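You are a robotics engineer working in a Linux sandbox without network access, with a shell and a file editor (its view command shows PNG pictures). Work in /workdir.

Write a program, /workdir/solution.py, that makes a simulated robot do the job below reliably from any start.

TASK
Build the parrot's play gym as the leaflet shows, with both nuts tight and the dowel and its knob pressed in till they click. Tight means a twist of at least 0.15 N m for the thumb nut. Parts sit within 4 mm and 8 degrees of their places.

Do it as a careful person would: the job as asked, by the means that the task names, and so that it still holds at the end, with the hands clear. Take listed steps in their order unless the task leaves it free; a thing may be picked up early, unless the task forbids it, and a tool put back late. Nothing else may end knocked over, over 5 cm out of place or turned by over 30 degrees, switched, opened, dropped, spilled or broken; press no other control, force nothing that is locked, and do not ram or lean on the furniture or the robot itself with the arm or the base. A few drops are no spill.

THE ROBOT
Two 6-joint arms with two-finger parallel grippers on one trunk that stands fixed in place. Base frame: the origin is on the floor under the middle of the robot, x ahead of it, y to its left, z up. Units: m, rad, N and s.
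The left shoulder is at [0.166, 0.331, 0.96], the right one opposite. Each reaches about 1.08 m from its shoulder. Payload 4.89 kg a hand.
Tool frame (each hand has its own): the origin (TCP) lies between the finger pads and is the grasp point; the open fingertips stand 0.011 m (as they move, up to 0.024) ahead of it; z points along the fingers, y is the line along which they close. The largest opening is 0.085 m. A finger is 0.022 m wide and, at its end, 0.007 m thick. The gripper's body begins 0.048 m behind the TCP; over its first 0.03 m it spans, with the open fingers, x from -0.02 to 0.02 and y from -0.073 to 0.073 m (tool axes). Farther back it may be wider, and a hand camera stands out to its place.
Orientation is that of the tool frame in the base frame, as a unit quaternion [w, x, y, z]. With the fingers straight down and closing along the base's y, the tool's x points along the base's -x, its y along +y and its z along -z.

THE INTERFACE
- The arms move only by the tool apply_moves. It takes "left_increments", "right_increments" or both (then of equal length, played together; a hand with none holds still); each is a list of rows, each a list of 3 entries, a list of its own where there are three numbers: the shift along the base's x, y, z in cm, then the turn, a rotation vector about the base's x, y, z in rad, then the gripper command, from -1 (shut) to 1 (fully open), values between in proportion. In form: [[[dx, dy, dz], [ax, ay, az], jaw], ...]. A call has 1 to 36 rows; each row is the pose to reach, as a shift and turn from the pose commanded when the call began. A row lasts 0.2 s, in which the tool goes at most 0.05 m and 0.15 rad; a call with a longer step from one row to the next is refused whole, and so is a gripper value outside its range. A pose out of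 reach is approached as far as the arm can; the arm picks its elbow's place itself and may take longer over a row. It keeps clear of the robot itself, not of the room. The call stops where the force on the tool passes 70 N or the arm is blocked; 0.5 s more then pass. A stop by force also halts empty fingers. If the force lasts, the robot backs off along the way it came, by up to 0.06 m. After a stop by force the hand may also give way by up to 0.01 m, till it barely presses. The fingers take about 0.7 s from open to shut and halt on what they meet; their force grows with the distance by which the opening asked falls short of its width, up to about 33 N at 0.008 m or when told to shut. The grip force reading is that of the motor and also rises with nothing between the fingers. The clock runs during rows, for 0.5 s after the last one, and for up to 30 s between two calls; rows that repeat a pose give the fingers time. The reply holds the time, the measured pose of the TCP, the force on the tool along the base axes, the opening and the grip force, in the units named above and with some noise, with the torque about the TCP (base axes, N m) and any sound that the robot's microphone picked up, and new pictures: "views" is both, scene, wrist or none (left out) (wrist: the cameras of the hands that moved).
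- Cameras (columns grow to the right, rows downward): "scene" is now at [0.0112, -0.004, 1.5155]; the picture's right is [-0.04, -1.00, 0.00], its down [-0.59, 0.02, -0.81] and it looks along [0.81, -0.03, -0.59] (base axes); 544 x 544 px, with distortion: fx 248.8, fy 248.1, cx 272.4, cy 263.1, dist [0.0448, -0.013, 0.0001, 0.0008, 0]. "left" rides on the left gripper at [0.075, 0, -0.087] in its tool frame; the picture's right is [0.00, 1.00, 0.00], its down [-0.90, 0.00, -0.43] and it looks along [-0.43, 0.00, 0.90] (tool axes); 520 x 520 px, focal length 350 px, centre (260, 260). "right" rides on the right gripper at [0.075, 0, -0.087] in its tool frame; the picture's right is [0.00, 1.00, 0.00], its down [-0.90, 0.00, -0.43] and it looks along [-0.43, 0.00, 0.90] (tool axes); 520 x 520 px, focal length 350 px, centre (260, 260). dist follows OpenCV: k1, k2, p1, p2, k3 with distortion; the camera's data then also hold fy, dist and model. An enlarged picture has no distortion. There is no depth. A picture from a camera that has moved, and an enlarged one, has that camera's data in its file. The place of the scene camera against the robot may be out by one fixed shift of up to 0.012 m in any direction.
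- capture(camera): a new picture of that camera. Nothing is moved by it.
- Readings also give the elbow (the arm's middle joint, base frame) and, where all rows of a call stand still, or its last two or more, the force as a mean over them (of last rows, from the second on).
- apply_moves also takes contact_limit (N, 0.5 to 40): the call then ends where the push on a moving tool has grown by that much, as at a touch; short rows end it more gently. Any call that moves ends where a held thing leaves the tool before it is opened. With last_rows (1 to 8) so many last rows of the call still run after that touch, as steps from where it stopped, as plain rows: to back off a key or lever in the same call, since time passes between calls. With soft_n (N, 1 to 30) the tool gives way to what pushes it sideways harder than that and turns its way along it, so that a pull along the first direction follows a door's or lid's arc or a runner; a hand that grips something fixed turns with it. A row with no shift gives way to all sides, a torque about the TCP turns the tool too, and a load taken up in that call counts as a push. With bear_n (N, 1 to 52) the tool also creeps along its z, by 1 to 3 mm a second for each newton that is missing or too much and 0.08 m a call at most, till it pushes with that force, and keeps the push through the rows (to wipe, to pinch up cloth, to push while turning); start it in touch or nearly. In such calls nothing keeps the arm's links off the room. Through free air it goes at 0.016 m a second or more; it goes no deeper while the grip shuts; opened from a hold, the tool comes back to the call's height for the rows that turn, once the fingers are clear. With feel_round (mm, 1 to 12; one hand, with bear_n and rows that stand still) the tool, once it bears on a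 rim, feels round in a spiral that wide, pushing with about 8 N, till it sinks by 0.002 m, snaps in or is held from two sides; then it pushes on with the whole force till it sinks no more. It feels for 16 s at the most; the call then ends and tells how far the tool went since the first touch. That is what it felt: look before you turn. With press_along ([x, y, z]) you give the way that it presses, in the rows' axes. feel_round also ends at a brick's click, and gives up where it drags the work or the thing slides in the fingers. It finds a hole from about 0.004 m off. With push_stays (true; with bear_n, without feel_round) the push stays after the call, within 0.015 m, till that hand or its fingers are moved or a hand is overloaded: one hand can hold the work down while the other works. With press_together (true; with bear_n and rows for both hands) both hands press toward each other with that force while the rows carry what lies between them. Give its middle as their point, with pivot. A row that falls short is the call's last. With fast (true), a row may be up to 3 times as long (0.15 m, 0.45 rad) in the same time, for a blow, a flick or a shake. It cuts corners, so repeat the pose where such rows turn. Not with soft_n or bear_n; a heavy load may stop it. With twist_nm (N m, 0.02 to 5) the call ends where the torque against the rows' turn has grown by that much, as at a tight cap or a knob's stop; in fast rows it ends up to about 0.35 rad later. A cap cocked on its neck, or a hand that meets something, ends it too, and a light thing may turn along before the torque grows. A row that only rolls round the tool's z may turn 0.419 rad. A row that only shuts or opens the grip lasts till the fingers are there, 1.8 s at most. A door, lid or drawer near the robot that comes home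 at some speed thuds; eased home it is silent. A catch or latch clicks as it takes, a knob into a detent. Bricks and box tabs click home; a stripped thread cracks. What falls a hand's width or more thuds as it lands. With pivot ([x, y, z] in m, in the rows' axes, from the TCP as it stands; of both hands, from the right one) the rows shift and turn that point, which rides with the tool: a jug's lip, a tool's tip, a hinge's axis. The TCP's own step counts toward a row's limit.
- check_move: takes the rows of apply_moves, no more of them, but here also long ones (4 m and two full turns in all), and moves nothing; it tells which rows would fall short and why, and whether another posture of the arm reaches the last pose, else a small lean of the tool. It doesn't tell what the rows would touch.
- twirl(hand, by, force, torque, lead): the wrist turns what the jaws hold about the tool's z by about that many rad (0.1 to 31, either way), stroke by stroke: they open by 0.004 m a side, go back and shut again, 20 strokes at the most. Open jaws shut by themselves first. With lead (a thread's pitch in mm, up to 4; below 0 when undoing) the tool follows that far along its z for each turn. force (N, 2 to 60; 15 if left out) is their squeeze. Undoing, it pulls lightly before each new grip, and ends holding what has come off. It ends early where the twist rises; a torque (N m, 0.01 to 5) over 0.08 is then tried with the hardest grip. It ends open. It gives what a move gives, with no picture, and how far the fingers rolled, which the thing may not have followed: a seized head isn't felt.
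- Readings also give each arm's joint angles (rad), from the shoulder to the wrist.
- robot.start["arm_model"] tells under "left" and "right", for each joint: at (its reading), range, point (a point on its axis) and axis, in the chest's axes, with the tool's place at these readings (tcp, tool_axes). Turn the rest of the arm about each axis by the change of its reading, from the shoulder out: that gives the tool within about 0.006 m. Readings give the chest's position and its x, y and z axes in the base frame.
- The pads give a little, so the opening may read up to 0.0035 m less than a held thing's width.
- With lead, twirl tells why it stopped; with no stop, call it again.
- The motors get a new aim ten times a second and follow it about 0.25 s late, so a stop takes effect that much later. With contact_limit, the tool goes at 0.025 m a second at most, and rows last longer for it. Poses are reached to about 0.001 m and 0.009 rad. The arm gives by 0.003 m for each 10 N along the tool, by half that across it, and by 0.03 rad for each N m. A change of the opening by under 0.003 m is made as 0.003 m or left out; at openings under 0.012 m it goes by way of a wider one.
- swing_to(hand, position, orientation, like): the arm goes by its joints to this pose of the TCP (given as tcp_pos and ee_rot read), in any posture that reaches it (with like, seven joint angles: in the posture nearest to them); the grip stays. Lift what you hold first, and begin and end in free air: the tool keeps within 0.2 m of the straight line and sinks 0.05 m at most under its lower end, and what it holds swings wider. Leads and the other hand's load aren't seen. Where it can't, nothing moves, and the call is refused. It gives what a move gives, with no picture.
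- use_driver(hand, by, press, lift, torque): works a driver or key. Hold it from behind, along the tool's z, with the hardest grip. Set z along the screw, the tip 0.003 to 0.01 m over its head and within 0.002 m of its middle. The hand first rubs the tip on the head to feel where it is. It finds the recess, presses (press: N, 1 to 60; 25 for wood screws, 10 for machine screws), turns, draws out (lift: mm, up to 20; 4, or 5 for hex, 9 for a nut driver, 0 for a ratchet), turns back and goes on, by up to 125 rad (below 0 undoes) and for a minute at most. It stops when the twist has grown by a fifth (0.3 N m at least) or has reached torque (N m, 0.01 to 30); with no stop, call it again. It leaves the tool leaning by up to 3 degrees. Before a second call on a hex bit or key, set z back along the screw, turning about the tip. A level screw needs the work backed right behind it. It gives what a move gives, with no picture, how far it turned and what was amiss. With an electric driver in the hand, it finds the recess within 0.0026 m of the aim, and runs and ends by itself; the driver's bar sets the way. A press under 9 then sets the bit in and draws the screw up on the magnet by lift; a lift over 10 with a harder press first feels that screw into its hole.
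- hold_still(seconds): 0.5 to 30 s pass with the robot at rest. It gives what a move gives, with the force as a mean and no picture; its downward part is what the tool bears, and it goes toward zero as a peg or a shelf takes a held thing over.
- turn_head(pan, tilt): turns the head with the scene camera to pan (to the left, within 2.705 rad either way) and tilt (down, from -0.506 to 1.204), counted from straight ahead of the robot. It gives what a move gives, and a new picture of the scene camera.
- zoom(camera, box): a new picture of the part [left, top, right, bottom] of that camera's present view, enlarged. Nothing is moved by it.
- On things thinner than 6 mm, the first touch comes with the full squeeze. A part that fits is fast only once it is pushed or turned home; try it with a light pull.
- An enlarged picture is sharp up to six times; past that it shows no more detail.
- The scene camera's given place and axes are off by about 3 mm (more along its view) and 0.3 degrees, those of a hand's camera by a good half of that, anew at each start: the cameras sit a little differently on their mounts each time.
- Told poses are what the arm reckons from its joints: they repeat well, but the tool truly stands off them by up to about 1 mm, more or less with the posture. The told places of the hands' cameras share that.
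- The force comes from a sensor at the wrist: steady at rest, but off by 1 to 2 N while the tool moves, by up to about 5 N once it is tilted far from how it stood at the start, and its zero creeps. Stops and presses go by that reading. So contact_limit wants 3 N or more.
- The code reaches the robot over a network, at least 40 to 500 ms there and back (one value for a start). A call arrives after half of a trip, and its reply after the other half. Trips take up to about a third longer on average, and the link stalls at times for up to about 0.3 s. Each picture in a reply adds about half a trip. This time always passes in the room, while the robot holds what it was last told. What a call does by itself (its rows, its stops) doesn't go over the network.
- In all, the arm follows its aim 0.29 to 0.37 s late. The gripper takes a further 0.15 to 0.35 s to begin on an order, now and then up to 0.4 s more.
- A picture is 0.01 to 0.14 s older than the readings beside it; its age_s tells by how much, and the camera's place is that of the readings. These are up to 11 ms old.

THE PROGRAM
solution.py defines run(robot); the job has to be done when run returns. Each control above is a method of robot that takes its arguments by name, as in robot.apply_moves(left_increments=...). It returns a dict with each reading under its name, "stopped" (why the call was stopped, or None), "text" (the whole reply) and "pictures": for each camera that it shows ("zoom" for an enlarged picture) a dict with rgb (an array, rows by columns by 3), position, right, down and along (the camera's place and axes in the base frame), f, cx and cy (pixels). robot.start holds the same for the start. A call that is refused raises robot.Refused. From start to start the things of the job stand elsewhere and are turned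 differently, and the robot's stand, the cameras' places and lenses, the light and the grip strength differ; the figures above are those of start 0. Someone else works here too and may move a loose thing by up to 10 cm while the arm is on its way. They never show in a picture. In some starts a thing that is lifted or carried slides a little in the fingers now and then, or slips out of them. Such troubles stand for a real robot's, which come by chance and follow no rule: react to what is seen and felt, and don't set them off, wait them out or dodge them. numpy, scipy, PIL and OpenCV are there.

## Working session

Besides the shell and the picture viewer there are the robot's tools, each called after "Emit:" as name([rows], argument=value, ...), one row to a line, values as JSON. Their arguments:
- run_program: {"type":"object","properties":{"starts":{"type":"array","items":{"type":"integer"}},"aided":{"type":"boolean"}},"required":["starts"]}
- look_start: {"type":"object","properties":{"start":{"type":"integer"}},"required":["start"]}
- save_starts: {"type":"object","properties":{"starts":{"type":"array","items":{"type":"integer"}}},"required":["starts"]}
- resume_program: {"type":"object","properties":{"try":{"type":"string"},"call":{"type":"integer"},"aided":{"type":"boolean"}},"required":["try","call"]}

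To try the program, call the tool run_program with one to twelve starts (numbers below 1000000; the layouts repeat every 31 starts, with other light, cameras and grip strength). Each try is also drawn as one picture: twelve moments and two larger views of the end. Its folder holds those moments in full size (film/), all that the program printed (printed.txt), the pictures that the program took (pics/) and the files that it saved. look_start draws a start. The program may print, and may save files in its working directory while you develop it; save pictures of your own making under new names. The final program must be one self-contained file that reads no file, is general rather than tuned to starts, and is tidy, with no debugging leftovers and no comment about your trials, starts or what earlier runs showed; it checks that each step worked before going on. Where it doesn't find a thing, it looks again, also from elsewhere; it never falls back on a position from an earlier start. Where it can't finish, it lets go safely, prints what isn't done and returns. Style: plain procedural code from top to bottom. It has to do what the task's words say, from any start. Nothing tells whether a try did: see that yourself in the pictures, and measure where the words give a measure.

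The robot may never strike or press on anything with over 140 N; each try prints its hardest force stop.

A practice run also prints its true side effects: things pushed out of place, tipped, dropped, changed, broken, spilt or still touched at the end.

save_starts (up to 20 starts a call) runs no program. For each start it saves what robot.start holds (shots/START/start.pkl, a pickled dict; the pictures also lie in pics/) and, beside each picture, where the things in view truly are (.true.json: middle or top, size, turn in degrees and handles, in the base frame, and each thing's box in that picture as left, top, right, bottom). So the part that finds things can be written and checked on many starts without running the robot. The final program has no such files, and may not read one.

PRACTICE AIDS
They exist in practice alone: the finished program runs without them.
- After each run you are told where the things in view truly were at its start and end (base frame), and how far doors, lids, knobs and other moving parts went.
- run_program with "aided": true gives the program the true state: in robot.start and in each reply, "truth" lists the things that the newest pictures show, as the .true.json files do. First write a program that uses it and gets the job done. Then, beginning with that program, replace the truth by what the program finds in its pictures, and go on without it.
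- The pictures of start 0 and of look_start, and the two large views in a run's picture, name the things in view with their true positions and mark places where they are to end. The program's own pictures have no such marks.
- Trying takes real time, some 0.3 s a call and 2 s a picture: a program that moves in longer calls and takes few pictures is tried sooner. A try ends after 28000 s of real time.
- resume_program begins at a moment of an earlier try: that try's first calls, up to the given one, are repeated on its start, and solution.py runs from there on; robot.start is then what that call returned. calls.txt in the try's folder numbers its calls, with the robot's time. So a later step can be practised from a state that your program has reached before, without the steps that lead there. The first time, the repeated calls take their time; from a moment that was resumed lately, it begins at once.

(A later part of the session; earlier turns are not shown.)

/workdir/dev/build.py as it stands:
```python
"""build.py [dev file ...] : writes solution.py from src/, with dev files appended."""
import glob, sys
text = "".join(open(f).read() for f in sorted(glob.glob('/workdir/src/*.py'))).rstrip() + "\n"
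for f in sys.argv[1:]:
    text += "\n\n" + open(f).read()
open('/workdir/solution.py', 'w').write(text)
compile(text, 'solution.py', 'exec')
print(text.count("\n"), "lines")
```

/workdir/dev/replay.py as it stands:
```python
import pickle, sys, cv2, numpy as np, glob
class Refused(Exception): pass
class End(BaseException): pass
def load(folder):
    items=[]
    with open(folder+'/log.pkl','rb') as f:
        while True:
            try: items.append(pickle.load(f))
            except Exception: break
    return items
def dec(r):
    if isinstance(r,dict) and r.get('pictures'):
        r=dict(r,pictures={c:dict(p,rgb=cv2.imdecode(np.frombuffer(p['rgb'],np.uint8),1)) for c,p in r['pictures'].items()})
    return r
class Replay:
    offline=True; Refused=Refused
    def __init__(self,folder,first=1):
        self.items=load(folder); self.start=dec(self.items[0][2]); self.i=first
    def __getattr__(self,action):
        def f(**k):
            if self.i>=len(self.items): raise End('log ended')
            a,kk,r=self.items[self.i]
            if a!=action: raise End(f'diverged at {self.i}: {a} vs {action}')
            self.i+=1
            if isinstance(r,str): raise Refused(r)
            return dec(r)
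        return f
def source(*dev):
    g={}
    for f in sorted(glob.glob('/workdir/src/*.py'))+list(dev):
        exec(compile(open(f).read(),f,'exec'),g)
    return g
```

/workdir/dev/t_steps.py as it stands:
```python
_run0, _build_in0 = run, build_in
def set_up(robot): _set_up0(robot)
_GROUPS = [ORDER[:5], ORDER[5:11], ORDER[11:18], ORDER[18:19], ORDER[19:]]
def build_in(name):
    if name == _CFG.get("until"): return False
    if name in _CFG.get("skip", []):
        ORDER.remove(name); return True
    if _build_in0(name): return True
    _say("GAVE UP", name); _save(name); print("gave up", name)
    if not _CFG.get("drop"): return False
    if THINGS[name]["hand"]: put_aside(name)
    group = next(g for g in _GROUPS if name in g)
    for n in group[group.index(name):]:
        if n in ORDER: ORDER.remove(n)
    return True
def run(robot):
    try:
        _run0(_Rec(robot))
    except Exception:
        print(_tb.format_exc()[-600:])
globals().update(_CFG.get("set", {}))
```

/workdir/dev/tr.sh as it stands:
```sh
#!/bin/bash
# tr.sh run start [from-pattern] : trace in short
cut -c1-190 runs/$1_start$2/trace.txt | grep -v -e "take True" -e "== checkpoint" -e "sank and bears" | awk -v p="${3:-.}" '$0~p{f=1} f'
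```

```bash
cd /workdir && cat src/75_looking.py src/85_fitting.py
```

```text
# ---------------------------------------------------------------- looking again

def sight(view, name):
    """Measure a thing anew about where it is believed to stand; False if it isn't there."""
    thing = THINGS[name]
    T, score = fit_near(name, thing["T"], view)
    if score < FOUND or farthest(thing["shape"], T, thing["T"]) > 0.004 and score < SURE:
        return False
    if thing["on"] == "rack":
        settle("rack", shifted(THINGS["rack"]["T"], (T - thing["T"])[:3, 3]))
    thing["T"] = T
    return True


def vantage(hand, points, suits):
    """Tool poses from which the hand's camera has the points in sight, along a line that suits; best first."""
    others, found, target = solids(), [], (points.min(0) + points.max(0)) / 2
    distance = 0.2 + 0.7 * np.linalg.norm(points - target, axis=1).max()
    for yaw, pitch, farther in itertools.product(range(-180, 180, 30), (-45, -25, 0, 20, 45), (0, 0.1)):
        T = viewpoint(hand, target, distance + farther, yaw, pitch)
        view = lens(hand, T)
        cost = pose_costs(hand, T, 0.0) + abs(pitch + 25) / 25 + 10 * farther
        if cost < np.inf and suits(unit(target - view["T"][:3, 3])):
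            found.append((cost + 12 * (1 - in_sight(view, points[::1 + len(points) // 40], others).mean()), T))
    return (T for _, T in sorted(found, key=lambda pair: pair[0])
            if hand_room(hand, T, FULL_OPENING, others, 0.025) >= 0.025)


def look_at(points, suits=np.any):
    """A hand's picture of some points, or None if neither hand can get one."""
    for hand in sorted(HANDS, key=lambda hand: (hand == "left") != (points[:, 1].mean() > 0)):
        for T in itertools.islice(vantage(hand, points, suits), 3) if held_by(hand) is None else ():
            park(other(hand))
            if route(hand, T):
                travel(hand, T)
                return look(hand, points, 0.06)
    return None


def look_round():
    """The head's pictures of the table with both arms out of the way, marked where they differ from the kept ones."""
    for hand in HANDS:
        park(hand)
    tiles = list(table_tiles())
    for view, before in zip(tiles, JOB["tiles"]):
        change = np.log((blurred(view, 1)[0] + 6) / (blurred(before, 1)[0] + 6))
        changed = (np.abs(change - np.median(change, (0, 1))).max(2) > 0.09).astype(np.uint8)
        changed = cv2.morphologyEx(changed, cv2.MORPH_OPEN, np.ones((2, 2)))
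        view["changed"] = cv2.morphologyEx(changed, cv2.MORPH_CLOSE, np.ones((13, 13))) > 0
    return tiles


def hidden_places(name):
    """Places on the table to search from above: first the last known one, then what the head can't see."""
    low, high = JOB["table outline"].min(0) + 0.05, JOB["table outline"].max(0) - 0.05
    spots = box(np.arange(low[0], min(high[0], 1.16), 0.02), np.arange(low[1], high[1], 0.02), [0])
    spots[:, 2] = level_under(spots) + 0.012
    others = solids([name])
    spots = spots[[all(near_depth(shape, T, spot[None], MM) > 0 for shape, T, _ in others) for spot in spots]]
    worth = np.where(in_sight(lens("scene"), spots, others), 0.03, 1.0)
    if THINGS[name]["last"] is not None:
        worth *= 1 + 20 * np.exp(-np.linalg.norm(spots[:, :2] - THINGS[name]["last"][:2, 3], axis=1) / 0.08)
    near = np.linalg.norm(spots[:, None, :2] - spots[:, :2], axis=2) < 0.11
    for _ in range(14):
        best = (near @ worth).argmax()
        yield spots[near[best]]
        worth[near[best]] *= 0.01


def usual_places(name):
    """Where a lost part may be without lying loose: where it was, at its seat or in the rack."""
    thing = THINGS[name]
    if thing["last"] is None:
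        return []
    period = KINDS[thing["kind"]]["rests"][0][1] if "dowel" in thing["mates"] else 0
    return ([thing["last"]] + [seat_pose(name, thing["stop"]) @ spin(Z, yaw) for yaw in np.arange(0, period or 1, 15)]
            + ([rack_pose(name)] if name in RACK_PLACES else []))


def confirm(name, guesses, first):
    """Check poses found in one view against a second view; the two together tell how high and how tipped it lies."""
    shape, others = THINGS[name]["shape"], solids([name])
    middle = apply(guesses[0], shape["middle"])
    ray = unit(middle - first["T"][:3, 3])
    second = look_at(apply(guesses[0], shape["skin"]), lambda sight_line: sight_line @ ray < 0.85)
    if second is None:
        return None, 0.0

    def level_fit(guess):
        T, score = fit_near(name, guess, second)
        U, first_score = fit_near(name, T, first)
        allowed = 0.004 if first["camera"] == "scene" else 0.002
        return T, np.sqrt(score * first_score) + 0.07 - 40 * max(0.0, farthest(shape, T, U) - allowed)

    def free_fit(guess):
        T = refine(shape, guess, [first, second], MOVES, others, reaches=(5, 3, 2, 1.2, 0.7))[0]
        scores = [likeness(name, T, view, MOVES, [0.3 * MM] * 3 + [0.002] * 3)[1] for view in (first, second)]
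        return T, np.sqrt(np.prod(scores)) * (apply(T, shape["cloud"])[:, 2].min() > JOB["table"] - 0.003)

    fits = [level_fit(T) for T in guesses]
    for T in guesses:
        length = T[:3, (shape["high"] - shape["low"]).argmax()]
        across = unit(np.cross(ray, length))
        tipped = [turned(turned(T, length * roll, middle), across * tip, middle)
                  for tip in np.arange(-0.7, 0.7, 0.005 / shape["size"]) for roll in (0, -0.35, 0.35)]
        shifts, spans = np.c_[[ray, length, across], np.zeros((3, 3))], (0.06, 0.2 * shape["size"], 0.003)
        fits += [free_fit(U) for U in search(shape, tipped, second, shifts, spans, 2 * MM, others, 4)]
    return likeliest(fits)


def locate(name, tiles):
    """Search for a part in the head's pictures, then from above with the hands' cameras; False if it isn't found."""
    thing = THINGS[name]
    thing.update(last=thing["last"] if thing["T"] is None else thing["T"], T=None, on=None, done=False, doubt=False,
                 sought=True)
    middle = thing["shape"]["middle"]
    for views in itertools.chain([tiles], ([look_at(place)] for place in hidden_places(name))):
        finds = [(*fit, view) for view in views if view
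                 for fit in find_in(view, name) + [likeness(name, T, view) for T in usual_places(name)]]
        finds = sorted((find for find in finds if find[1] > 0.5 * FOUND), key=lambda find: -find[1])
        for _ in range(3):
            if not finds:
                break
            best, _, view = finds[0]
            close = [np.linalg.norm(apply(T, middle) - apply(best, middle)) < 0.04 for T, _, _ in finds]
            T, score = confirm(name, [find[0] for find, near in zip(finds, close) if near and find[2] is view][:3], view)
            if score > FOUND + 0.1:
                racked = name in RACK_PLACES and lean(T) < 5 and np.linalg.norm((T - rack_pose(name))[:3, 3]) < 0.008
                thing.update(T=T, sought=False, on="rack" if racked else "base" if over_seat(name, T) else None)
                return True
            finds = [find for find, near in zip(finds, close) if not near]
    return False


def locate_board(name):
    """Find the base or the rack again, with all that stands on it, within a shove of where it was."""
    board = THINGS[name]
    riders = [part for part in ORDER if THINGS[part]["on"] == name and not THINGS[part]["hand"]]
    shape = loaded(name, {part: inverse(board["T"]) @ THINGS[part]["T"] for part in riders})
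    view, others = look("scene", apply(board["T"], shape["cloud"]), 0.12), solids([name, *riders])
    shoves = np.arange(-0.1, 0.11, 0.05)
    guesses = [shifted(board["T"] @ spin(Z, yaw), shove) for yaw in range(-35, 36, 7) for shove in box(shoves, shoves, [0])]
    starts = search(shape, guesses, view, FLAT_MOVES, (0.026, 0.026, shape["size"] / 16), 3 * MM, others, 8)
    T, share = likeliest([refine(shape, T, [view], FLAT_MOVES, others, reaches=(5, 3, 2, 1.2, 0.7))[:2] for T in starts])
    if share < 0.5 and (riders or name == "base"):
        raise Mishap(f"the {name} is not to be seen")
    if share >= 0.5 and farthest(shape, T, board["T"]) > 0.005:
        settle(name, T)
    board["doubt"] = False


def has_moved(name, tiles):
    """Whether the head's pictures have changed where the thing stood, and no longer show it there."""
    thing = THINGS[name]
    view, pixels = max(((view, outline(thing["shape"], thing["T"], view, solids([name]))["pixels"]) for view in tiles),
                       key=lambda pair: len(pair[1]))
    if len(pixels) < 15 or view["changed"][tuple(pixels.astype(int).T[::-1])].mean() < 0.3:
        return False
    T, score = fit_near(name, thing["T"], view)
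    return score < (SURE if name in BOARDS else FOUND) or farthest(thing["shape"], T, thing["T"]) > 0.008


def knocked_out(name, tiles):
    """Whether a part that was built in is plainly seen lying elsewhere."""
    if THINGS[name]["kind"] not in ("rung", "cup") or not has_moved(name, tiles):
        return False
    T, score = likeliest([fit for view in tiles for fit in find_in(view, name)])
    return score > SURE and np.linalg.norm((T - THINGS[name]["T"])[:2, 3]) > 0.04


def take_stock():
    """Look round, and find anew whatever is missing, in doubt or no longer where it was; returns the pictures."""
    tiles = look_round()
    for name in BOARDS:
        if THINGS[name]["doubt"] or has_moved(name, tiles):
            locate_board(name)
    for name in ORDER:
        thing = THINGS[name]
        if thing["done"]:
            thing["doubt"] = knocked_out(name, tiles)
        elif thing["T"] is not None and not (thing["hand"] or thing["on"] or thing["doubt"]):
            thing["doubt"] = has_moved(name, tiles)
    for name in ORDER:
        if THINGS[name]["doubt"] or THINGS[name]["T"] is None and not THINGS[name]["sought"]:
            locate(name, tiles)
    return tiles


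# ---------------------------------------------------------------- measuring at the seat

def fit_in_hand(view, name):
    """See how the part sits between the pads: as it was taken, slid down, or swung round as well."""
    thing, others = THINGS[name], solids()
    shape, start, closing = thing["shape"], view["tool"] @ thing["in_hand"], view["tool"][:3, 1]
    up = unit(Z - closing * closing[2])
    moves = np.kron(np.eye(2), [np.cross(closing, up), up, closing])[[0, 1, 5, 2, 3, 4]]

    def best_fit(guesses, trust, doubt):
        fits = [(start, 0.0)]
        for T, share, count in (refine(shape, guess, [view], moves, others, trust) for guess in guesses):
            shift = apply(T @ inverse(thing["in_hand"]), 0 * Z) - view["tool"][:3, 3]
            aside, rise = np.linalg.norm(shift - up * (shift @ up)), max(0.0, shift @ up)
            fits.append((T, share * count / (count + 5) - doubt - 20 * aside - 50 * rise))
        return likeliest(fits)

    near = [start] + search(shape, [start], view, moves[[0, 3]], (0.003, 0.0015), 0.5 * MM, others)
    lowered = [shifted(start, -up * drop) for drop in np.arange(0.002, 0.032, 0.0025)]
    fits = [best_fit(near, (1.2 * MM, 0.2 * MM, 0.003, 0.7 * MM, 0.003, 0.003), 0.0),
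            best_fit(lowered, (0.5 * MM, 2 * MM, 0.002, 0.7 * MM, 0.003, 0.003), 0.06)]
    if likeliest(fits)[1] < 0.6:
        swung = [turned(T, closing * angle, view["tool"][:3, 3])
                 for T in [start] + lowered[1::3] for angle in np.radians(np.arange(-45, 46, 3))]
        fits.append(best_fit(search(shape, swung, view, moves[:2], (0.006, 0.004), MM, others, 8),
                             (4 * MM, 4 * MM, 0.05, 0.7 * MM, 0.02, 0.02), 0.15))
    T = likeliest(fits)[0]
    thing.update(T=T, in_hand=inverse(view["tool"]) @ T)


def fit_base(view, held=()):
    """Measure the base anew, as far as the view shows enough of it; False if it isn't where it was."""
    base, others = THINGS["base"], solids(["base"]) + list(held)
    shape, start, trust = base["shape"], base["T"], (0.4 * MM, 0.4 * MM, 0.002)
    guesses = [start] + search(shape, [start], view, FLAT_MOVES, (0.009, 0.009, 0.004), 1.5 * MM, others)
    fits = [refine(shape, start, [view], FLAT_MOVES, others, trust, (4, 2.5, 1.5, 0.8, 0.5), guess) for guess in guesses]
    T, share, count = max(fits, key=lambda fit: fit[1] - 10 * farthest(shape, fit[0], start))
    base["doubt"] = count >= 60 and share <= 0.5 and refine(shape, T, [view], FLAT_MOVES, others, trust, [4])[1] < 0.75
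    if count >= 60 and share > 0.5:
        settle("base", T)
    return not base["doubt"]


def fit_mate(view, name, held=()):
    """Measure how a built-in part stands and leans; the view's own error in height is fitted along and left out."""
    thing, others = THINGS[name], solids([name]) + list(held)
    shape, start = thing["shape"], thing["T"]
    lever = start[:3, 3] - apply(start, shape["middle"])
    moves = np.r_[[np.r_[np.cross(lever, axis), axis] / np.linalg.norm(lever) for axis in (X, Y)], MOVES[:3]]
    guesses = [start] + search(shape, [start], view, moves[:2], (0.004, 0.004), 0.5 * MM, others)
    fits = [refine(shape, start, [view], moves, others, np.array([0.5, 0.5, 0.5, 0.5, 0.3]) * MM, (2, 1.5, 1, 0.7, 0.5), guess)
            for guess in guesses]
    T, share, count = max(fits, key=lambda fit: fit[1] - 20 * farthest(shape, fit[0], start))
    if count >= 20 and share > 0.4:
        thing["T"] = shifted(T, Z * (start - T)[2, 3])


def see_top(name):
    """Measure the leaning dowel from two sides, or its knob from above; returns how far the top stands off its place."""
    thing = THINGS[name]
    points, top = apply(thing["T"], thing["shape"]["skin"]), thing["shape"]["high"] * Z
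    if name == "dowel":
        views = [look_at(points, lambda ray: abs(ray @ way) < 0.3 and ray[2] > -0.8) for way in (Y, X)]
        for view in filter(None, views * 2):
            fit_base(view)
            fit_mate(view, name)
    else:
        view = look_at(points, lambda ray: ray[2] < -0.9)
        if view and fit_base(view):
            sight(view, name)
    return (apply(thing["T"], top) - apply(THINGS["base"]["T"] @ thing["seat"], top)) * [1, 1, 0]


def over_seat(name, T):
    """Whether the part, at this pose, is at its seat or on the way into it."""
    offset = (T - seat_pose(name))[:3, 3]
    return lean(T) < 10 and np.linalg.norm(offset[:2]) < 0.012 and offset[2] < THINGS[name]["entry"] + 0.004


def inspect(view, name):
    """Measure how a part sits at its seat; True if it is home, False if it is askew or isn't there."""
    thing = THINGS[name]
    fit_base(view)
    for mate in thing["mates"]:
        fit_mate(view, mate)
    seat, trust = seat_pose(name), (0.7 * MM, 0.7 * MM, 2 * MM, 0.02, 0.02, 0.03)
    guesses = [shifted(seat, Z * height) for height in np.arange(0, thing["entry"] + 0.006, 0.003)]
    fits = [likeness(name, T, view, MOVES, trust) for T in guesses + [T for T in [thing["T"]] if T is not None]]
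    T, score = max(fits, key=lambda fit: fit[1] + 0.05 * (fit is fits[0]))
    if score < FOUND:
        thing.update(last=seat, T=None, on=None)
        return False
    home = abs(T[2, 3] - seat[2, 3]) < 2.8 * MM and np.linalg.norm(turn_between(T, seat)) < np.radians(6)
    thing.update(T=seat if home else T, on="base")
    return home


# ---------------------------------------------------------------- building in

def short_of_seat(name):
    return THINGS[name]["T"][2, 3] - seat_pose(name)[2, 3]


def bear_down(hand, force, **options):
    """Push straight down with this force."""
    play(hand, [JOB["aim"][hand]] * 7, bear_n=force, press_along=[0, 0, -1], **options)


def ease_off(hand):
    """Take the push off again: the arm's aim has crept on beyond the tool while it pushed."""
    for _ in range(5):
        push = reading(hand, "wrist_force")[2] - JOB["free force"][hand]
        if push > 14:
            bear_down(hand, 6)
        elif push > 2:
            play(hand, [shifted(JOB["aim"][hand], Z * push * 0.5 * MM)] * 2)
    JOB["aim"][hand] = tool(hand)


def press_home(hand, forces):
    """Push down ever harder until a click is heard."""
    for force in forces:
        if not JOB["clicked"]:
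            bear_down(hand, force)
    ease_off(hand)


def press_top(name):
    """Press on the part's top with the shut fingertips, held as upright as the reach allows."""
    thing, others = THINGS[name], solids([name, *THINGS[name]["mates"]])
    top = apply(thing["T"], thing["shape"]["high"] * Z)
    poses = [(hand, pointing(top, yaw, pitch) @ pose(-Z * reach_of_tips(0.0)))
             for hand in HANDS for yaw in range(-180, 180, 15) for pitch in range(0, 35, 4)]
    for hand, T in sorted(poses, key=lambda pair: pose_costs(*pair, LIFT_OFF) + 40 * pair[1][2, 2]):
        if pose_costs(hand, T, LIFT_OFF) < np.inf and hand_room(hand, shifted(T, -0.012 * Z), 0.0, others, 0.004) >= 0.004:
            set_jaw(hand, 0.0)
            travel(hand, shifted(T, Z * LIFT_OFF))
            feel_along(hand, line(tool(hand), shifted(T, -0.01 * Z), 0.002), 5)
            press_home(hand, (25, 40, 52))
            go_straight(hand, shifted(T, Z * LIFT_OFF))
            return


def swing_limits(hand, name, T, opening):
    """How far (rad) the tool can swing about the nut's axis from the pose T, clockwise and back."""
    others, axis, limits = solids([name]), seat_pose(name)[:3, 3], []
    for way in (-1, 1):
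        angle = 0.0
        while angle < 2.0:
            U = turned(T, way * (angle + 0.06) * Z, axis)
            if posture(hand, U)["stretch"] > MAX_STRETCH - 0.008 or hand_room(hand, U, opening, others, 2 * MM) < LEAST_ROOM:
                break
            angle += 0.06
        limits.append(way * angle)
    return limits


def arc(T, axis, start, end, step=0.12):
    return [turned(T, angle * Z, axis) for angle in np.linspace(start, end, int(abs(end - start) / step) + 2)[1:]]


def tighten(hand, name):
    """Run the held nut down its stud, stroke by stroke, until it bears a twist; False if it never does."""
    thing, opening = THINGS[name], THINGS[name]["width"] + FINGER_GAP
    axis, T = seat_pose(name)[:3, 3], tool(hand)
    grip = shifted(T, -Z * max(0.0, short_of_seat(name) - 2 * MM))
    end, start = swing_limits(hand, name, grip, opening)
    angle, turns = 0.0, 0.0
    for _ in range(int(10 * 2 * np.pi / (start - end)) if start - end > 0.3 else 0):
        stopped = play(hand, arc(T, axis, angle, end), twist_nm=NUT_TWIST)
        reached = turn_between(T, tool(hand))[2]
        if stopped:
            reached -= 0.1
            play(hand, arc(T, axis, reached + 0.1, reached, 0.03) + [turned(T, reached * Z, axis)] * 2)
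        twist = reading(hand, "wrist_torque")[2]
        turns += (angle - reached) / (2 * np.pi)
        thing.update(hand=None, on="base", T=seat_pose(name, max(0.0, thing["stop"] - turns * MM)))
        set_jaw(hand, opening)
        if stopped and twist - reading(hand, "wrist_torque")[2] > NUT_TWIST - 0.03:
            return True
        T, angle = grip, start
        glide(hand, arc(T, axis, reached, start))
        set_jaw(hand, 0.0)
        thing.update(hand=hand, in_hand=inverse(tool(hand)) @ thing["T"])
        check_hold(hand)
    return False


def thread_on(hand, name):
    """Find the dowel's tip with the held part's bore, trying round about if need be; False if it isn't found."""
    thing = THINGS[name]
    heights = thing["entry"] - np.arange(-3 * MM, min(12 * MM, thing["entry"] - thing["stop"]), 1.3 * MM)
    for offset in [0 * X, *lathe([(3 * MM, 0)], 6), *lathe([(6 * MM, 0)], 12)]:
        poses = [shifted(seat_pose(name, height), offset) @ inverse(thing["in_hand"]) for height in heights]
        if feel_along(hand, line(tool(hand), poses[0], 0.003) + poses, 5):
            bear_down(hand, 8)
            ease_off(hand)
        if short_of_seat(name) < thing["entry"] - 4 * MM:
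            return True
        go_straight(hand, shifted(tool(hand), Z * 0.005))
    return False


def work_in(hand, name):
    """Lower the lined-up part to its seat, feeling for the way in if it is held up; False if it stays out."""
    thing = THINGS[name]
    enough, top, threaded = thing["stop"] + 1.5 * MM, thing["entry"] + HOVER, "dowel" in thing["mates"]
    if threaded:
        if not thread_on(hand, name):
            return False
        top = short_of_seat(name)
    lower(hand, name, functools.partial(seat_pose, name), top, thing["entry"], 5)
    if short_of_seat(name) > enough:
        bear_down(hand, 10)
    if short_of_seat(name) > enough and not threaded:
        bear_down(hand, 12, feel_round=4)
    ease_off(hand)
    return short_of_seat(name) < max(enough, thing["entry"] - 5 * MM)


def press_dowel(hand):
    """Press the held dowel home; hard only if the fingers have room to slide down to its collar."""
    thing, T = THINGS["dowel"], tool(hand)
    fingertips = apply(T, hand_shapes(in_mm(thing["width"]))[0]["cloud"])[:, 2].min()
    low = shifted(T, Z * (seat_pose("dowel")[2, 3] + 0.004 - fingertips))
    backed = in_reach(hand, low) and hand_room(hand, low, thing["width"], solids(), LEAST_ROOM) >= LEAST_ROOM
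    press_home(hand, (18, 30, 42, 52) if backed else (16,))


def insert(name):
    """Bring the held part to its seat."""
    thing, hand = THINGS[name], THINGS[name]["hand"]
    JOB["clicked"] = False
    line_up(hand, name, functools.partial(seat_pose, name), thing["entry"] + HOVER, True)
    if not work_in(hand, name):
        out = shifted(tool(hand), Z * max(0.0, thing["entry"] + HOVER - short_of_seat(name)))
        if not feel_along(hand, line(tool(hand), out, 0.004), 18):
            raise Mishap(f"the {name} does not go in")


def make_fast(name):
    """Tighten or press home the part that is at its seat, if it is of that kind, and let go of it."""
    thing, hand = THINGS[name], THINGS[name]["hand"]
    if thing["kind"] == "nut":
        if hand is None:
            thing["T"], seat = seat_pose(name, max(0.0, short_of_seat(name))), dict(seat_site(name), lift=0.0)
            plan = choose_grip(seat, seat)
            if not (plan and take(name, plan)):
                raise Mishap(f"there is no grip for turning the {name}")
            hand = plan["hand"]
        thing["fast"] = tighten(hand, name)
    if hand:
        if thing["kind"] == "dowel":
            press_dowel(hand)
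        thing.update(T=seat_pose(name, max(0.0, short_of_seat(name))), on="base")
        let_go(hand, name)
    if thing["kind"] in ("dowel", "knob"):
        if not JOB["clicked"]:
            press_top(name)
        thing["fast"] = JOB["clicked"]


def true_up(name):
    """Take the dowel by its top or by its knob and set it upright, for it can lean in its hole."""
    thing = THINGS[name]
    for _ in range(3):
        off = see_top(name)
        if np.linalg.norm(off) < 0.002:
            return
        place = site(name, thing["T"], 0.0, solids([name, "dowel"]))
        for costs in place["costs"].values():
            costs[place["at"][..., 2, 3] < THINGS["base"]["T"][2, 3] + 0.135] = np.inf
        plan = choose_grip(place, place)
        if plan is None:
            raise Mishap(f"there is no grip for setting the {name} upright")
        hand, at, opening = plan["hand"], plan["take"], plan["width"] + FINGER_GAP
        travel(hand, plan["hover"])
        set_jaw(hand, opening)
        if not feel_along(hand, line(tool(hand), at, 0.005) + [at], 7):
            set_jaw(hand, 0.0)
            play(hand, line(at, shifted(at, -off), MM) + [shifted(at, -off)] * 2)
            set_jaw(hand, opening)
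            thing["T"] = THINGS["base"]["T"] @ thing["seat"]
        go_straight(hand, shifted(plan["hover"], -off), 0.012)
```

```bash
cd /workdir && ls runs | sed 's/_start/ /' | awk '{a[$2]=a[$2]" "$1} END{for(k in a) print k":"a[k]}' | sort -n; df -h /workdir | tail -1; du -sh runs; free -m; cat dev/x.py | head -60
```

```text
0: 005 008 009 010 011 012 013 014 015 016 023
1: 002 003 004 007 016 017 018
2: 005 016 017 018
3: 005 017 018 024
4: 005 017 018 019 020 022
5: 005 017
6: 005 006 018 021
7: 005 017
8: 005 018
9: 005 019 020 022 023
10: 005 024
13: 024
15: 020 022
/dev/vda        252G   13G   69G  16% /
11G	runs
               total        used        free      shared  buff/cache   available
Mem:            3984         347        2670          13        1207        3637
Swap:              0           0           0
import sys; sys.path.insert(0,'dev')
from replay import *
def env(ck,*dev):
    g={'_CFG':{}}
    for f in sorted(glob.glob('/workdir/src/*.py'))+['dev/rec.py','dev/trace.py',*dev]: exec(compile(open(f).read(),f,'exec'),g)
    things,job,n=pickle.load(open(ck,'rb'))
    folder=ck.split('/ck/')[0]; it=load(folder)
    for t in things.values():
        if t['kind'] in g['shapes'](): t['shape']=g['shapes']()[t['kind']]
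    g['THINGS'].update(things); g['JOB'].update(job)
    g['JOB']['reading']=next(r for a,k,r in it[n::-1] if isinstance(r,dict) and 'left_tcp_pos' in r)
    g['JOB']['robot']=g['_Rec'](Replay(folder,n+1)); g['JOB']['n0']=job.get('n0',0)+n
    g['it']=it
    return g
def overlay(g,view,items,box=None,k=3,others=()):
    im=cv2.resize(view['rgb'][...,::-1].copy(),None,fx=k,fy=k,interpolation=cv2.INTER_CUBIC)
    for (shape,T),col in zip(items,[(255,0,255),(0,255,255),(255,255,0),(0,0,255)]*5):
        for p in g['outline'](shape,T,view,others)['pixels']: cv2.circle(im,tuple(np.round((p*k+(k-1)/2)*16).astype(int)),14,col,-1,cv2.LINE_AA,4)
    if view['camera']!='scene': im=im[::-1,::-1]
    if box: x,y,w,h=box; im=im[y*k:(y+h)*k,x*k:(x+w)*k]
    return im.copy()
def view_of(g,n,n0=0):
    it=g['it']; i=n-n0
    g['JOB']['reading']=next(r for a,k,r in it[i::-1] if isinstance(r,dict) and 'left_tcp_pos' in r)
    return g['as_view'](it[i][1]['camera'],list(dec(it[i][2])['pictures'].values())[0])
```

```bash
cd /workdir && echo '{}' > dev/cfg.json && python dev/build.py dev/rec.py dev/trace.py dev/t_steps.py && cp -r src dev/src_025
```

```text
2481 lines
```

Emit:
run_program(starts=[32,33,36,37,38,39], aided=true)

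```text
start 32: the program ran to its end; ended at 1494 s after 589 calls; force stops 0; side effects: none; picture: runs/025_start32/film.png
truly, at the start (base frame, m): play gym base middle [0.847, 0.06, 0.752], turned -89.0 degrees; perch post middle [0.847, 0.433, 0.841], turned -89.0 degrees; perch post middle [0.922, 0.434, 0.841], turned -89.0 degrees; long perch middle [0.694, 0.045, 0.749], turned -84.0 degrees; ladder side middle [0.883, 0.378, 0.814], turned -89.0 degrees; ladder side middle [0.884, 0.324, 0.814], turned -89.0 degrees; red rung middle [0.717, 0.32, 0.749], turned 82.0 degrees; yellow rung middle [1.001, 0.221, 0.749], turned -78.0 degrees; green rung middle [0.855, 0.504, 0.749], turned 3.0 degrees; blue rung middle [0.677, 0.494, 0.749], turned 96.0 degrees; blue chew block middle [0.796, -0.262, 0.749], turned 8.0 degrees; orange chew wheel middle [0.647, -0.276, 0.748], turned 28.0 degrees; purple chew block middle [0.77, -0.358, 0.749], turned 63.0 degrees; yellow chew wheel middle [0.939, -0.337, 0.748], turned -140.0 degrees; red chew block middle [1.035, -0.285, 0.749], turned -12.0 degrees; feed cup middle [0.818, -0.195, 0.758], turned 157.0 degrees
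truly, at the end (base frame, m): play gym base middle [0.847, 0.06, 0.752], turned -90.0 degrees; perch post middle [0.916, -0.074, 0.845], turned -91.0 degrees; perch post middle [0.914, 0.195, 0.845], turned -91.0 degrees; long perch middle [0.915, 0.061, 0.924], turned -89.0 degrees; ladder side middle [0.819, 0.168, 0.817], turned -90.0 degrees; ladder side middle [0.819, 0.102, 0.817], turned -89.0 degrees; red rung middle [0.772, 0.135, 0.798], turned -90.0 degrees; yellow rung middle [0.803, 0.135, 0.824], turned -90.0 degrees; green rung middle [0.835, 0.135, 0.85], turned -91.0 degrees; blue rung middle [0.867, 0.136, 0.876], turned -90.0 degrees; blue chew block middle [0.807, 0.021, 0.78], turned 91.0 degrees; orange chew wheel middle [0.807, 0.021, 0.797], turned 37.0 degrees; purple chew block middle [0.807, 0.021, 0.814], turned 91.0 degrees; yellow chew wheel middle [0.807, 0.021, 0.831], turned -114.0 degrees; red chew block middle [0.807, 0.021, 0.848], turned 0.0 degrees; feed cup middle [0.786, -0.059, 0.774], turned 176.0 degrees
The play gym is built.

start 33: the program ran to its end; ended at 227 s after 88 calls; force stops 0; side effects: gym post0 on the floor; picture: runs/025_start33/film.png
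truly, at the start (base frame, m): play gym base middle [0.878, -0.036, 0.752], turned -97.0 degrees; perch post middle [0.911, 0.34, 0.841], turned -98.0 degrees; perch post middle [0.985, 0.329, 0.841], turned -98.0 degrees; long perch middle [0.658, -0.034, 0.749], turned -97.0 degrees; ladder side middle [0.938, 0.279, 0.814], turned -98.0 degrees; ladder side middle [0.93, 0.226, 0.814], turned -98.0 degrees; red rung middle [0.676, 0.149, 0.749], turned -6.0 degrees; yellow rung middle [0.771, 0.385, 0.749], turned -176.0 degrees; green rung middle [0.72, 0.212, 0.749], turned -19.0 degrees; blue rung middle [0.713, 0.267, 0.749], turned 179.0 degrees; blue chew block middle [0.836, -0.405, 0.749], turned -176.0 degrees; orange chew wheel middle [0.813, -0.305, 0.748], turned -88.0 degrees; purple chew block middle [0.662, -0.437, 0.749], turned 13.0 degrees; yellow chew wheel middle [0.701, -0.245, 0.748], turned 147.0 degrees; red chew block middle [0.653, -0.31, 0.749], turned -40.0 degrees; feed cup middle [0.953, -0.274, 0.758], turned 119.0 degrees
truly, at the end (base frame, m): play gym base middle [0.878, -0.036, 0.752], turned -97.0 degrees; perch post middle [0.434, 0.551, 0.011], turned -83.0 degrees; perch post middle [0.985, 0.329, 0.841], turned -98.0 degrees; long perch middle [0.658, -0.034, 0.749], turned -97.0 degrees; ladder side middle [0.938, 0.279, 0.814], turned -98.0 degrees; ladder side middle [0.93, 0.226, 0.814], turned -98.0 degrees; red rung middle [0.676, 0.149, 0.749], turned -6.0 degrees; yellow rung middle [0.771, 0.385, 0.749], turned -176.0 degrees; green rung middle [0.72, 0.212, 0.749], turned -19.0 degrees; blue rung middle [0.713, 0.267, 0.749], turned 179.0 degrees; blue chew block middle [0.836, -0.405, 0.749], turned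 -176.0 degrees; orange chew wheel middle [0.813, -0.305, 0.748], turned -88.0 degrees; purple chew block middle [0.662, -0.437, 0.749], turned 13.0 degrees; yellow chew wheel middle [0.701, -0.245, 0.748], turned 147.0 degrees; red chew block middle [0.653, -0.31, 0.749], turned -40.0 degrees; feed cup middle [0.953, -0.274, 0.758], turned 119.0 degrees
the right post does not go in
the right post does not go in
there is no place to lay the right post down
there is no place to lay the right post down
there is no place to lay the right post down
there is no place to lay the right post down
there is no place to lay the right post down
there is no place to lay the right post down
gave up right post
there is no place to lay the right post down
Not built in: right post, left post, perch, left nut, right nut, left ladder side, right ladder side, red rung, yellow rung, green rung, blue rung, dowel, blue block, orange wheel, purple hexagon, yellow wheel, red block, green knob, back cup, front cup

start 36: the program ran to its end; ended at 1594 s after 555 calls; force stops 0; side effects: none; picture: runs/025_start36/film.png
truly, at the start (base frame, m): play gym base middle [0.823, -0.026, 0.752], turned -90.0 degrees; perch post middle [0.914, 0.343, 0.841], turned -102.0 degrees; perch post middle [0.987, 0.326, 0.841], turned -102.0 degrees; long perch middle [0.686, -0.059, 0.749], turned -91.0 degrees; ladder side middle [0.936, 0.28, 0.814], turned -102.0 degrees; ladder side middle [0.924, 0.228, 0.814], turned -102.0 degrees; red rung middle [0.67, 0.415, 0.749], turned 12.0 degrees; yellow rung middle [0.628, 0.065, 0.749], turned -96.0 degrees; green rung middle [0.639, 0.263, 0.749], turned -81.0 degrees; blue rung middle [0.761, 0.33, 0.749], turned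 -7.0 degrees; blue chew block middle [0.791, -0.487, 0.749], turned 91.0 degrees; orange chew wheel middle [0.76, -0.36, 0.748], turned -138.0 degrees; purple chew block middle [0.732, -0.497, 0.749], turned 117.0 degrees; yellow chew wheel middle [0.734, -0.575, 0.748], turned 152.0 degrees; red chew block middle [0.956, -0.367, 0.749], turned 28.0 degrees; feed cup middle [0.87, -0.244, 0.758], turned 7.0 degrees
truly, at the end (base frame, m): play gym base middle [0.823, -0.026, 0.752], turned -90.0 degrees; perch post middle [0.892, -0.161, 0.844], turned -91.0 degrees; perch post middle [0.89, 0.11, 0.844], turned -91.0 degrees; long perch middle [0.891, -0.025, 0.924], turned -90.0 degrees; ladder side middle [0.796, 0.082, 0.817], turned -90.0 degrees; ladder side middle [0.796, 0.016, 0.817], turned -90.0 degrees; red rung middle [0.747, 0.048, 0.798], turned -90.0 degrees; yellow rung middle [0.78, 0.049, 0.824], turned -89.0 degrees; green rung middle [0.812, 0.048, 0.85], turned -89.0 degrees; blue rung middle [0.844, 0.049, 0.876], turned -90.0 degrees; blue chew block middle [0.783, -0.064, 0.78], turned -180.0 degrees; orange chew wheel middle [0.783, -0.064, 0.797], turned -138.0 degrees; purple chew block middle [0.784, -0.064, 0.814], turned 30.0 degrees; yellow chew wheel middle [0.784, -0.064, 0.831], turned -162.0 degrees; red chew block middle [0.783, -0.065, 0.848], turned 0.0 degrees; feed cup middle [0.829, -0.143, 0.774], turned -28.0 degrees
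The play gym is built.

start 37: the program ran to its end; ended at 1577 s after 639 calls; force stops 0; side effects: none; picture: runs/025_start37/film.png
truly, at the start (base frame, m): play gym base middle [0.849, 0.026, 0.752], turned -91.0 degrees; perch post middle [0.839, 0.418, 0.841], turned -85.0 degrees; perch post middle [0.914, 0.425, 0.841], turned -85.0 degrees; long perch middle [0.664, 0.057, 0.749], turned -93.0 degrees; ladder side middle [0.878, 0.365, 0.814], turned -85.0 degrees; ladder side middle [0.883, 0.312, 0.814], turned -85.0 degrees; red rung middle [0.65, 0.301, 0.749], turned -79.0 degrees; yellow rung middle [0.799, 0.524, 0.749], turned -4.0 degrees; green rung middle [0.737, 0.364, 0.749], turned 130.0 degrees; blue rung middle [0.693, 0.457, 0.749], turned 3.0 degrees; blue chew block middle [0.88, -0.326, 0.749], turned -104.0 degrees; orange chew wheel middle [0.81, -0.231, 0.748], turned -12.0 degrees; purple chew block middle [0.702, -0.3, 0.749], turned 104.0 degrees; yellow chew wheel middle [0.654, -0.205, 0.748], turned -2.0 degrees; red chew block middle [0.679, -0.137, 0.749], turned -58.0 degrees; feed cup middle [1.009, -0.093, 0.758], turned -134.0 degrees
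truly, at the end (base frame, m): play gym base middle [0.848, 0.026, 0.752], turned -91.0 degrees; perch post middle [0.913, -0.11, 0.844], turned -93.0 degrees; perch post middle [0.919, 0.16, 0.844], turned -92.0 degrees; long perch middle [0.916, 0.025, 0.924], turned -91.0 degrees; ladder side middle [0.823, 0.135, 0.817], turned -91.0 degrees; ladder side middle [0.822, 0.069, 0.817], turned -91.0 degrees; red rung middle [0.775, 0.103, 0.798], turned -91.0 degrees; yellow rung middle [0.806, 0.101, 0.824], turned -91.0 degrees; green rung middle [0.839, 0.101, 0.85], turned 89.0 degrees; blue rung middle [0.871, 0.101, 0.876], turned -91.0 degrees; blue chew block middle [0.807, -0.011, 0.78], turned -1.0 degrees; orange chew wheel middle [0.806, -0.011, 0.797], turned -27.0 degrees; purple chew block middle [0.806, -0.011, 0.814], turned 149.0 degrees; yellow chew wheel middle [0.806, -0.011, 0.831], turned 11.0 degrees; red chew block middle [0.806, -0.011, 0.848], turned -92.0 degrees; feed cup middle [0.784, -0.09, 0.774], turned -109.0 degrees
the perch has slipped out of the fingers
the perch has slipped out of the fingers
The play gym is built.

start 38: the program ran to its end; ended at 1406 s after 606 calls; force stops 0; side effects: none; picture: runs/025_start38/film.png
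truly, at the start (base frame, m): play gym base middle [0.883, 0.07, 0.752], turned -93.0 degrees; perch post middle [0.864, 0.478, 0.841], turned -99.0 degrees; perch post middle [0.938, 0.466, 0.841], turned -99.0 degrees; long perch middle [0.73, 0.061, 0.749], turned -90.0 degrees; ladder side middle [0.89, 0.417, 0.814], turned -99.0 degrees; ladder side middle [0.882, 0.364, 0.814], turned -99.0 degrees; red rung middle [0.643, 0.224, 0.749], turned 115.0 degrees; yellow rung middle [0.724, 0.302, 0.749], turned -91.0 degrees; green rung middle [0.768, 0.358, 0.749], turned -91.0 degrees; blue rung middle [0.705, 0.503, 0.749], turned 35.0 degrees; blue chew block middle [0.759, -0.365, 0.749], turned -10.0 degrees; orange chew wheel middle [0.78, -0.163, 0.748], turned -129.0 degrees; purple chew block middle [0.9, -0.167, 0.749], turned -141.0 degrees; yellow chew wheel middle [1.029, -0.312, 0.748], turned 146.0 degrees; red chew block middle [0.878, -0.322, 0.749], turned -80.0 degrees; feed cup middle [0.917, -0.258, 0.758], turned 89.0 degrees
truly, at the end (base frame, m): play gym base middle [0.883, 0.069, 0.752], turned -93.0 degrees; perch post middle [0.944, -0.069, 0.844], turned -94.0 degrees; perch post middle [0.957, 0.201, 0.844], turned -94.0 degrees; long perch middle [0.951, 0.067, 0.924], turned -93.0 degrees; ladder side middle [0.861, 0.179, 0.817], turned -93.0 degrees; ladder side middle [0.858, 0.113, 0.817], turned -93.0 degrees; red rung middle [0.812, 0.148, 0.798], turned 87.0 degrees; yellow rung middle [0.843, 0.147, 0.824], turned 87.0 degrees; green rung middle [0.875, 0.145, 0.85], turned 87.0 degrees; blue rung middle [0.907, 0.144, 0.876], turned -93.0 degrees; blue chew block middle [0.841, 0.033, 0.78], turned 87.0 degrees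; orange chew wheel middle [0.84, 0.034, 0.797], turned -115.0 degrees; purple chew block middle [0.841, 0.033, 0.814], turned -93.0 degrees; yellow chew wheel middle [0.841, 0.033, 0.831], turned 174.0 degrees; red chew block middle [0.841, 0.033, 0.848], turned -93.0 degrees; feed cup middle [0.883, -0.049, 0.774], turned 71.0 degrees
The play gym is built.

start 39: the program ran to its end; ended at 1578 s after 636 calls; force stops 0; side effects: none; picture: runs/025_start39/film.png
truly, at the start (base frame, m): play gym base middle [0.874, 0.046, 0.752], turned -88.0 degrees; perch post middle [0.88, 0.448, 0.841], turned -91.0 degrees; perch post middle [0.955, 0.446, 0.841], turned -91.0 degrees; long perch middle [0.717, 0.121, 0.749], turned -89.0 degrees; ladder side middle [0.914, 0.391, 0.814], turned -91.0 degrees; ladder side middle [0.912, 0.337, 0.814], turned -91.0 degrees; red rung middle [0.755, 0.524, 0.749], turned 50.0 degrees; yellow rung middle [0.773, 0.368, 0.749], turned 128.0 degrees; green rung middle [1.041, 0.324, 0.749], turned -64.0 degrees; blue rung middle [0.673, 0.433, 0.749], turned 96.0 degrees; blue chew block middle [1.035, -0.13, 0.749], turned 123.0 degrees; orange chew wheel middle [0.666, -0.217, 0.748], turned -18.0 degrees; purple chew block middle [0.656, -0.145, 0.749], turned -73.0 degrees; yellow chew wheel middle [0.745, -0.232, 0.748], turned 66.0 degrees; red chew block middle [1.029, -0.196, 0.749], turned 137.0 degrees; feed cup middle [0.852, -0.211, 0.758], turned 106.0 degrees
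truly, at the end (base frame, m): play gym base middle [0.873, 0.046, 0.752], turned -88.0 degrees; perch post middle [0.945, -0.086, 0.844], turned -90.0 degrees; perch post middle [0.937, 0.183, 0.845], turned -89.0 degrees; long perch middle [0.941, 0.049, 0.924], turned -88.0 degrees; ladder side middle [0.843, 0.153, 0.817], turned -88.0 degrees; ladder side middle [0.845, 0.087, 0.817], turned -88.0 degrees; red rung middle [0.796, 0.119, 0.798], turned -88.0 degrees; yellow rung middle [0.827, 0.12, 0.824], turned 92.0 degrees; green rung middle [0.859, 0.12, 0.85], turned -88.0 degrees; blue rung middle [0.892, 0.123, 0.876], turned -88.0 degrees; blue chew block middle [0.834, 0.007, 0.78], turned -178.0 degrees; orange chew wheel middle [0.834, 0.007, 0.797], turned -21.0 degrees; purple chew block middle [0.833, 0.007, 0.814], turned -28.0 degrees; yellow chew wheel middle [0.833, 0.007, 0.831], turned 56.0 degrees; red chew block middle [0.833, 0.007, 0.848], turned 92.0 degrees; feed cup middle [0.883, -0.072, 0.774], turned 92.0 degrees
the green rung is not where it was
the yellow wheel has slipped out of the fingers
The play gym is built.
```

```bash
cd /workdir && dev/tr.sh 025 33 | head -80
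```

```text
[25 63s] cameras True ERR(-0.1 0.5 0.6 t0)
[33 63s]  stock
[33 63s] plan right post left c3.7 t50 a-8 undr s0.577 -> t50 a-7 undr s0.804  grip [-15.   0.  72.] (1s)
[35 104s]  sight right post True d(0.9 -0.1 0.0 | 0.0 0.0 0.9) ERR(0.9 0.5 0.1 t0)
[41 118s]  in hand 0.81 0.70 d(1.3 0.6 -0.0 | -0.0 0.0 0.0) ERR(1.1 0.4 -1.2 t0)
[41 118s]  base True d(-0.7 0.6 0.0 | 0.0 0.0 -0.0) ERR(-0.9 1.1 0.6 t0)
[43 121s]  in hand 0.83 0.76 d(-0.1 0.0 -0.0 | -0.0 0.0 -0.0) ERR(1.0 0.2 -0.8 t0)
[44 124s]  lower short 15.8 dF [1.  0.1 1. ] stopped
[45 126s]  bear 10 {} d(-0.4 -0.2 -0.1 | -0.1 -0.4 0.1) F[0.6 0.1 9.8] T[0.1  0.01 0.07] o22.1 short 15.8
[46 144s]   text: the left tool went since the first touch: [-0.0008, -0.0003, -0.0025]
[46 144s]  bear 12 {'feel_round': 4} d(-1.0 -0.4 -2.6 | -0.5 0.2 -1.6) F[ 0.9 -3.4  6.2] T[-0.04 -0.02  0.14] o22.1 short 13.1
[49 147s] MISHAP in insert the right post does not go in
[53 155s]  stock
[55 161s]  in hand 0.76 0.57 d(-2.5 0.5 -0.0 | -0.0 0.0 0.0) ERR(-1.9 1.1 -1.6 t3)
[57 164s]  in hand 0.83 0.75 d(-0.5 0.1 -0.0 | -0.0 0.0 -0.0) ERR(-2.1 0.5 -1.8 t3)
[58 168s]  lower short 14.3 dF [-0.2  0.4  1.5] stopped
[59 170s]  bear 10 {} d(-0.4 0.0 0.0 | -0.1 -0.4 0.1) F[ 0.4 -0.1  9.2] T[0.17 0.1  0.11] o22.1 short 14.4
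[60 187s]   text: the left tool went since the first touch: [-0.0006, -0.0027, -0.0025]
[60 187s]  bear 12 {'feel_round': 4} d(-0.5 -2.6 -2.5 | -0.2 -0.4 -1.3) F[ 4.5 -0.4  6.2] T[ 0.11 -0.34  0.2 ] o22.1 short 12.0
[63 191s] MISHAP in insert the right post does not go in
[67 198s]  stock
[67 198s] plan SHIFT right post None
[67 198s] MISHAP in put_aside there is no place to lay the right post down
[70 198s]  stock
[70 198s] plan SHIFT right post None
[70 198s] MISHAP in put_aside there is no place to lay the right post down
[73 198s]  stock
[73 198s] plan SHIFT right post None
[73 198s] MISHAP in put_aside there is no place to lay the right post down
[76 198s]  stock
[76 198s] plan SHIFT right post None
[76 198s] MISHAP in put_aside there is no place to lay the right post down
[79 198s]  stock
[79 198s] plan SHIFT right post None
[79 198s] MISHAP in put_aside there is no place to lay the right post down
[82 198s]  stock
[82 198s] plan SHIFT right post None
[82 198s] MISHAP in put_aside there is no place to lay the right post down
[82 198s] GAVE UP right post
[82 198s] plan SHIFT right post None
[82 198s] MISHAP in put_aside there is no place to lay the right post down
[86 223s]   text: heard: thud
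```

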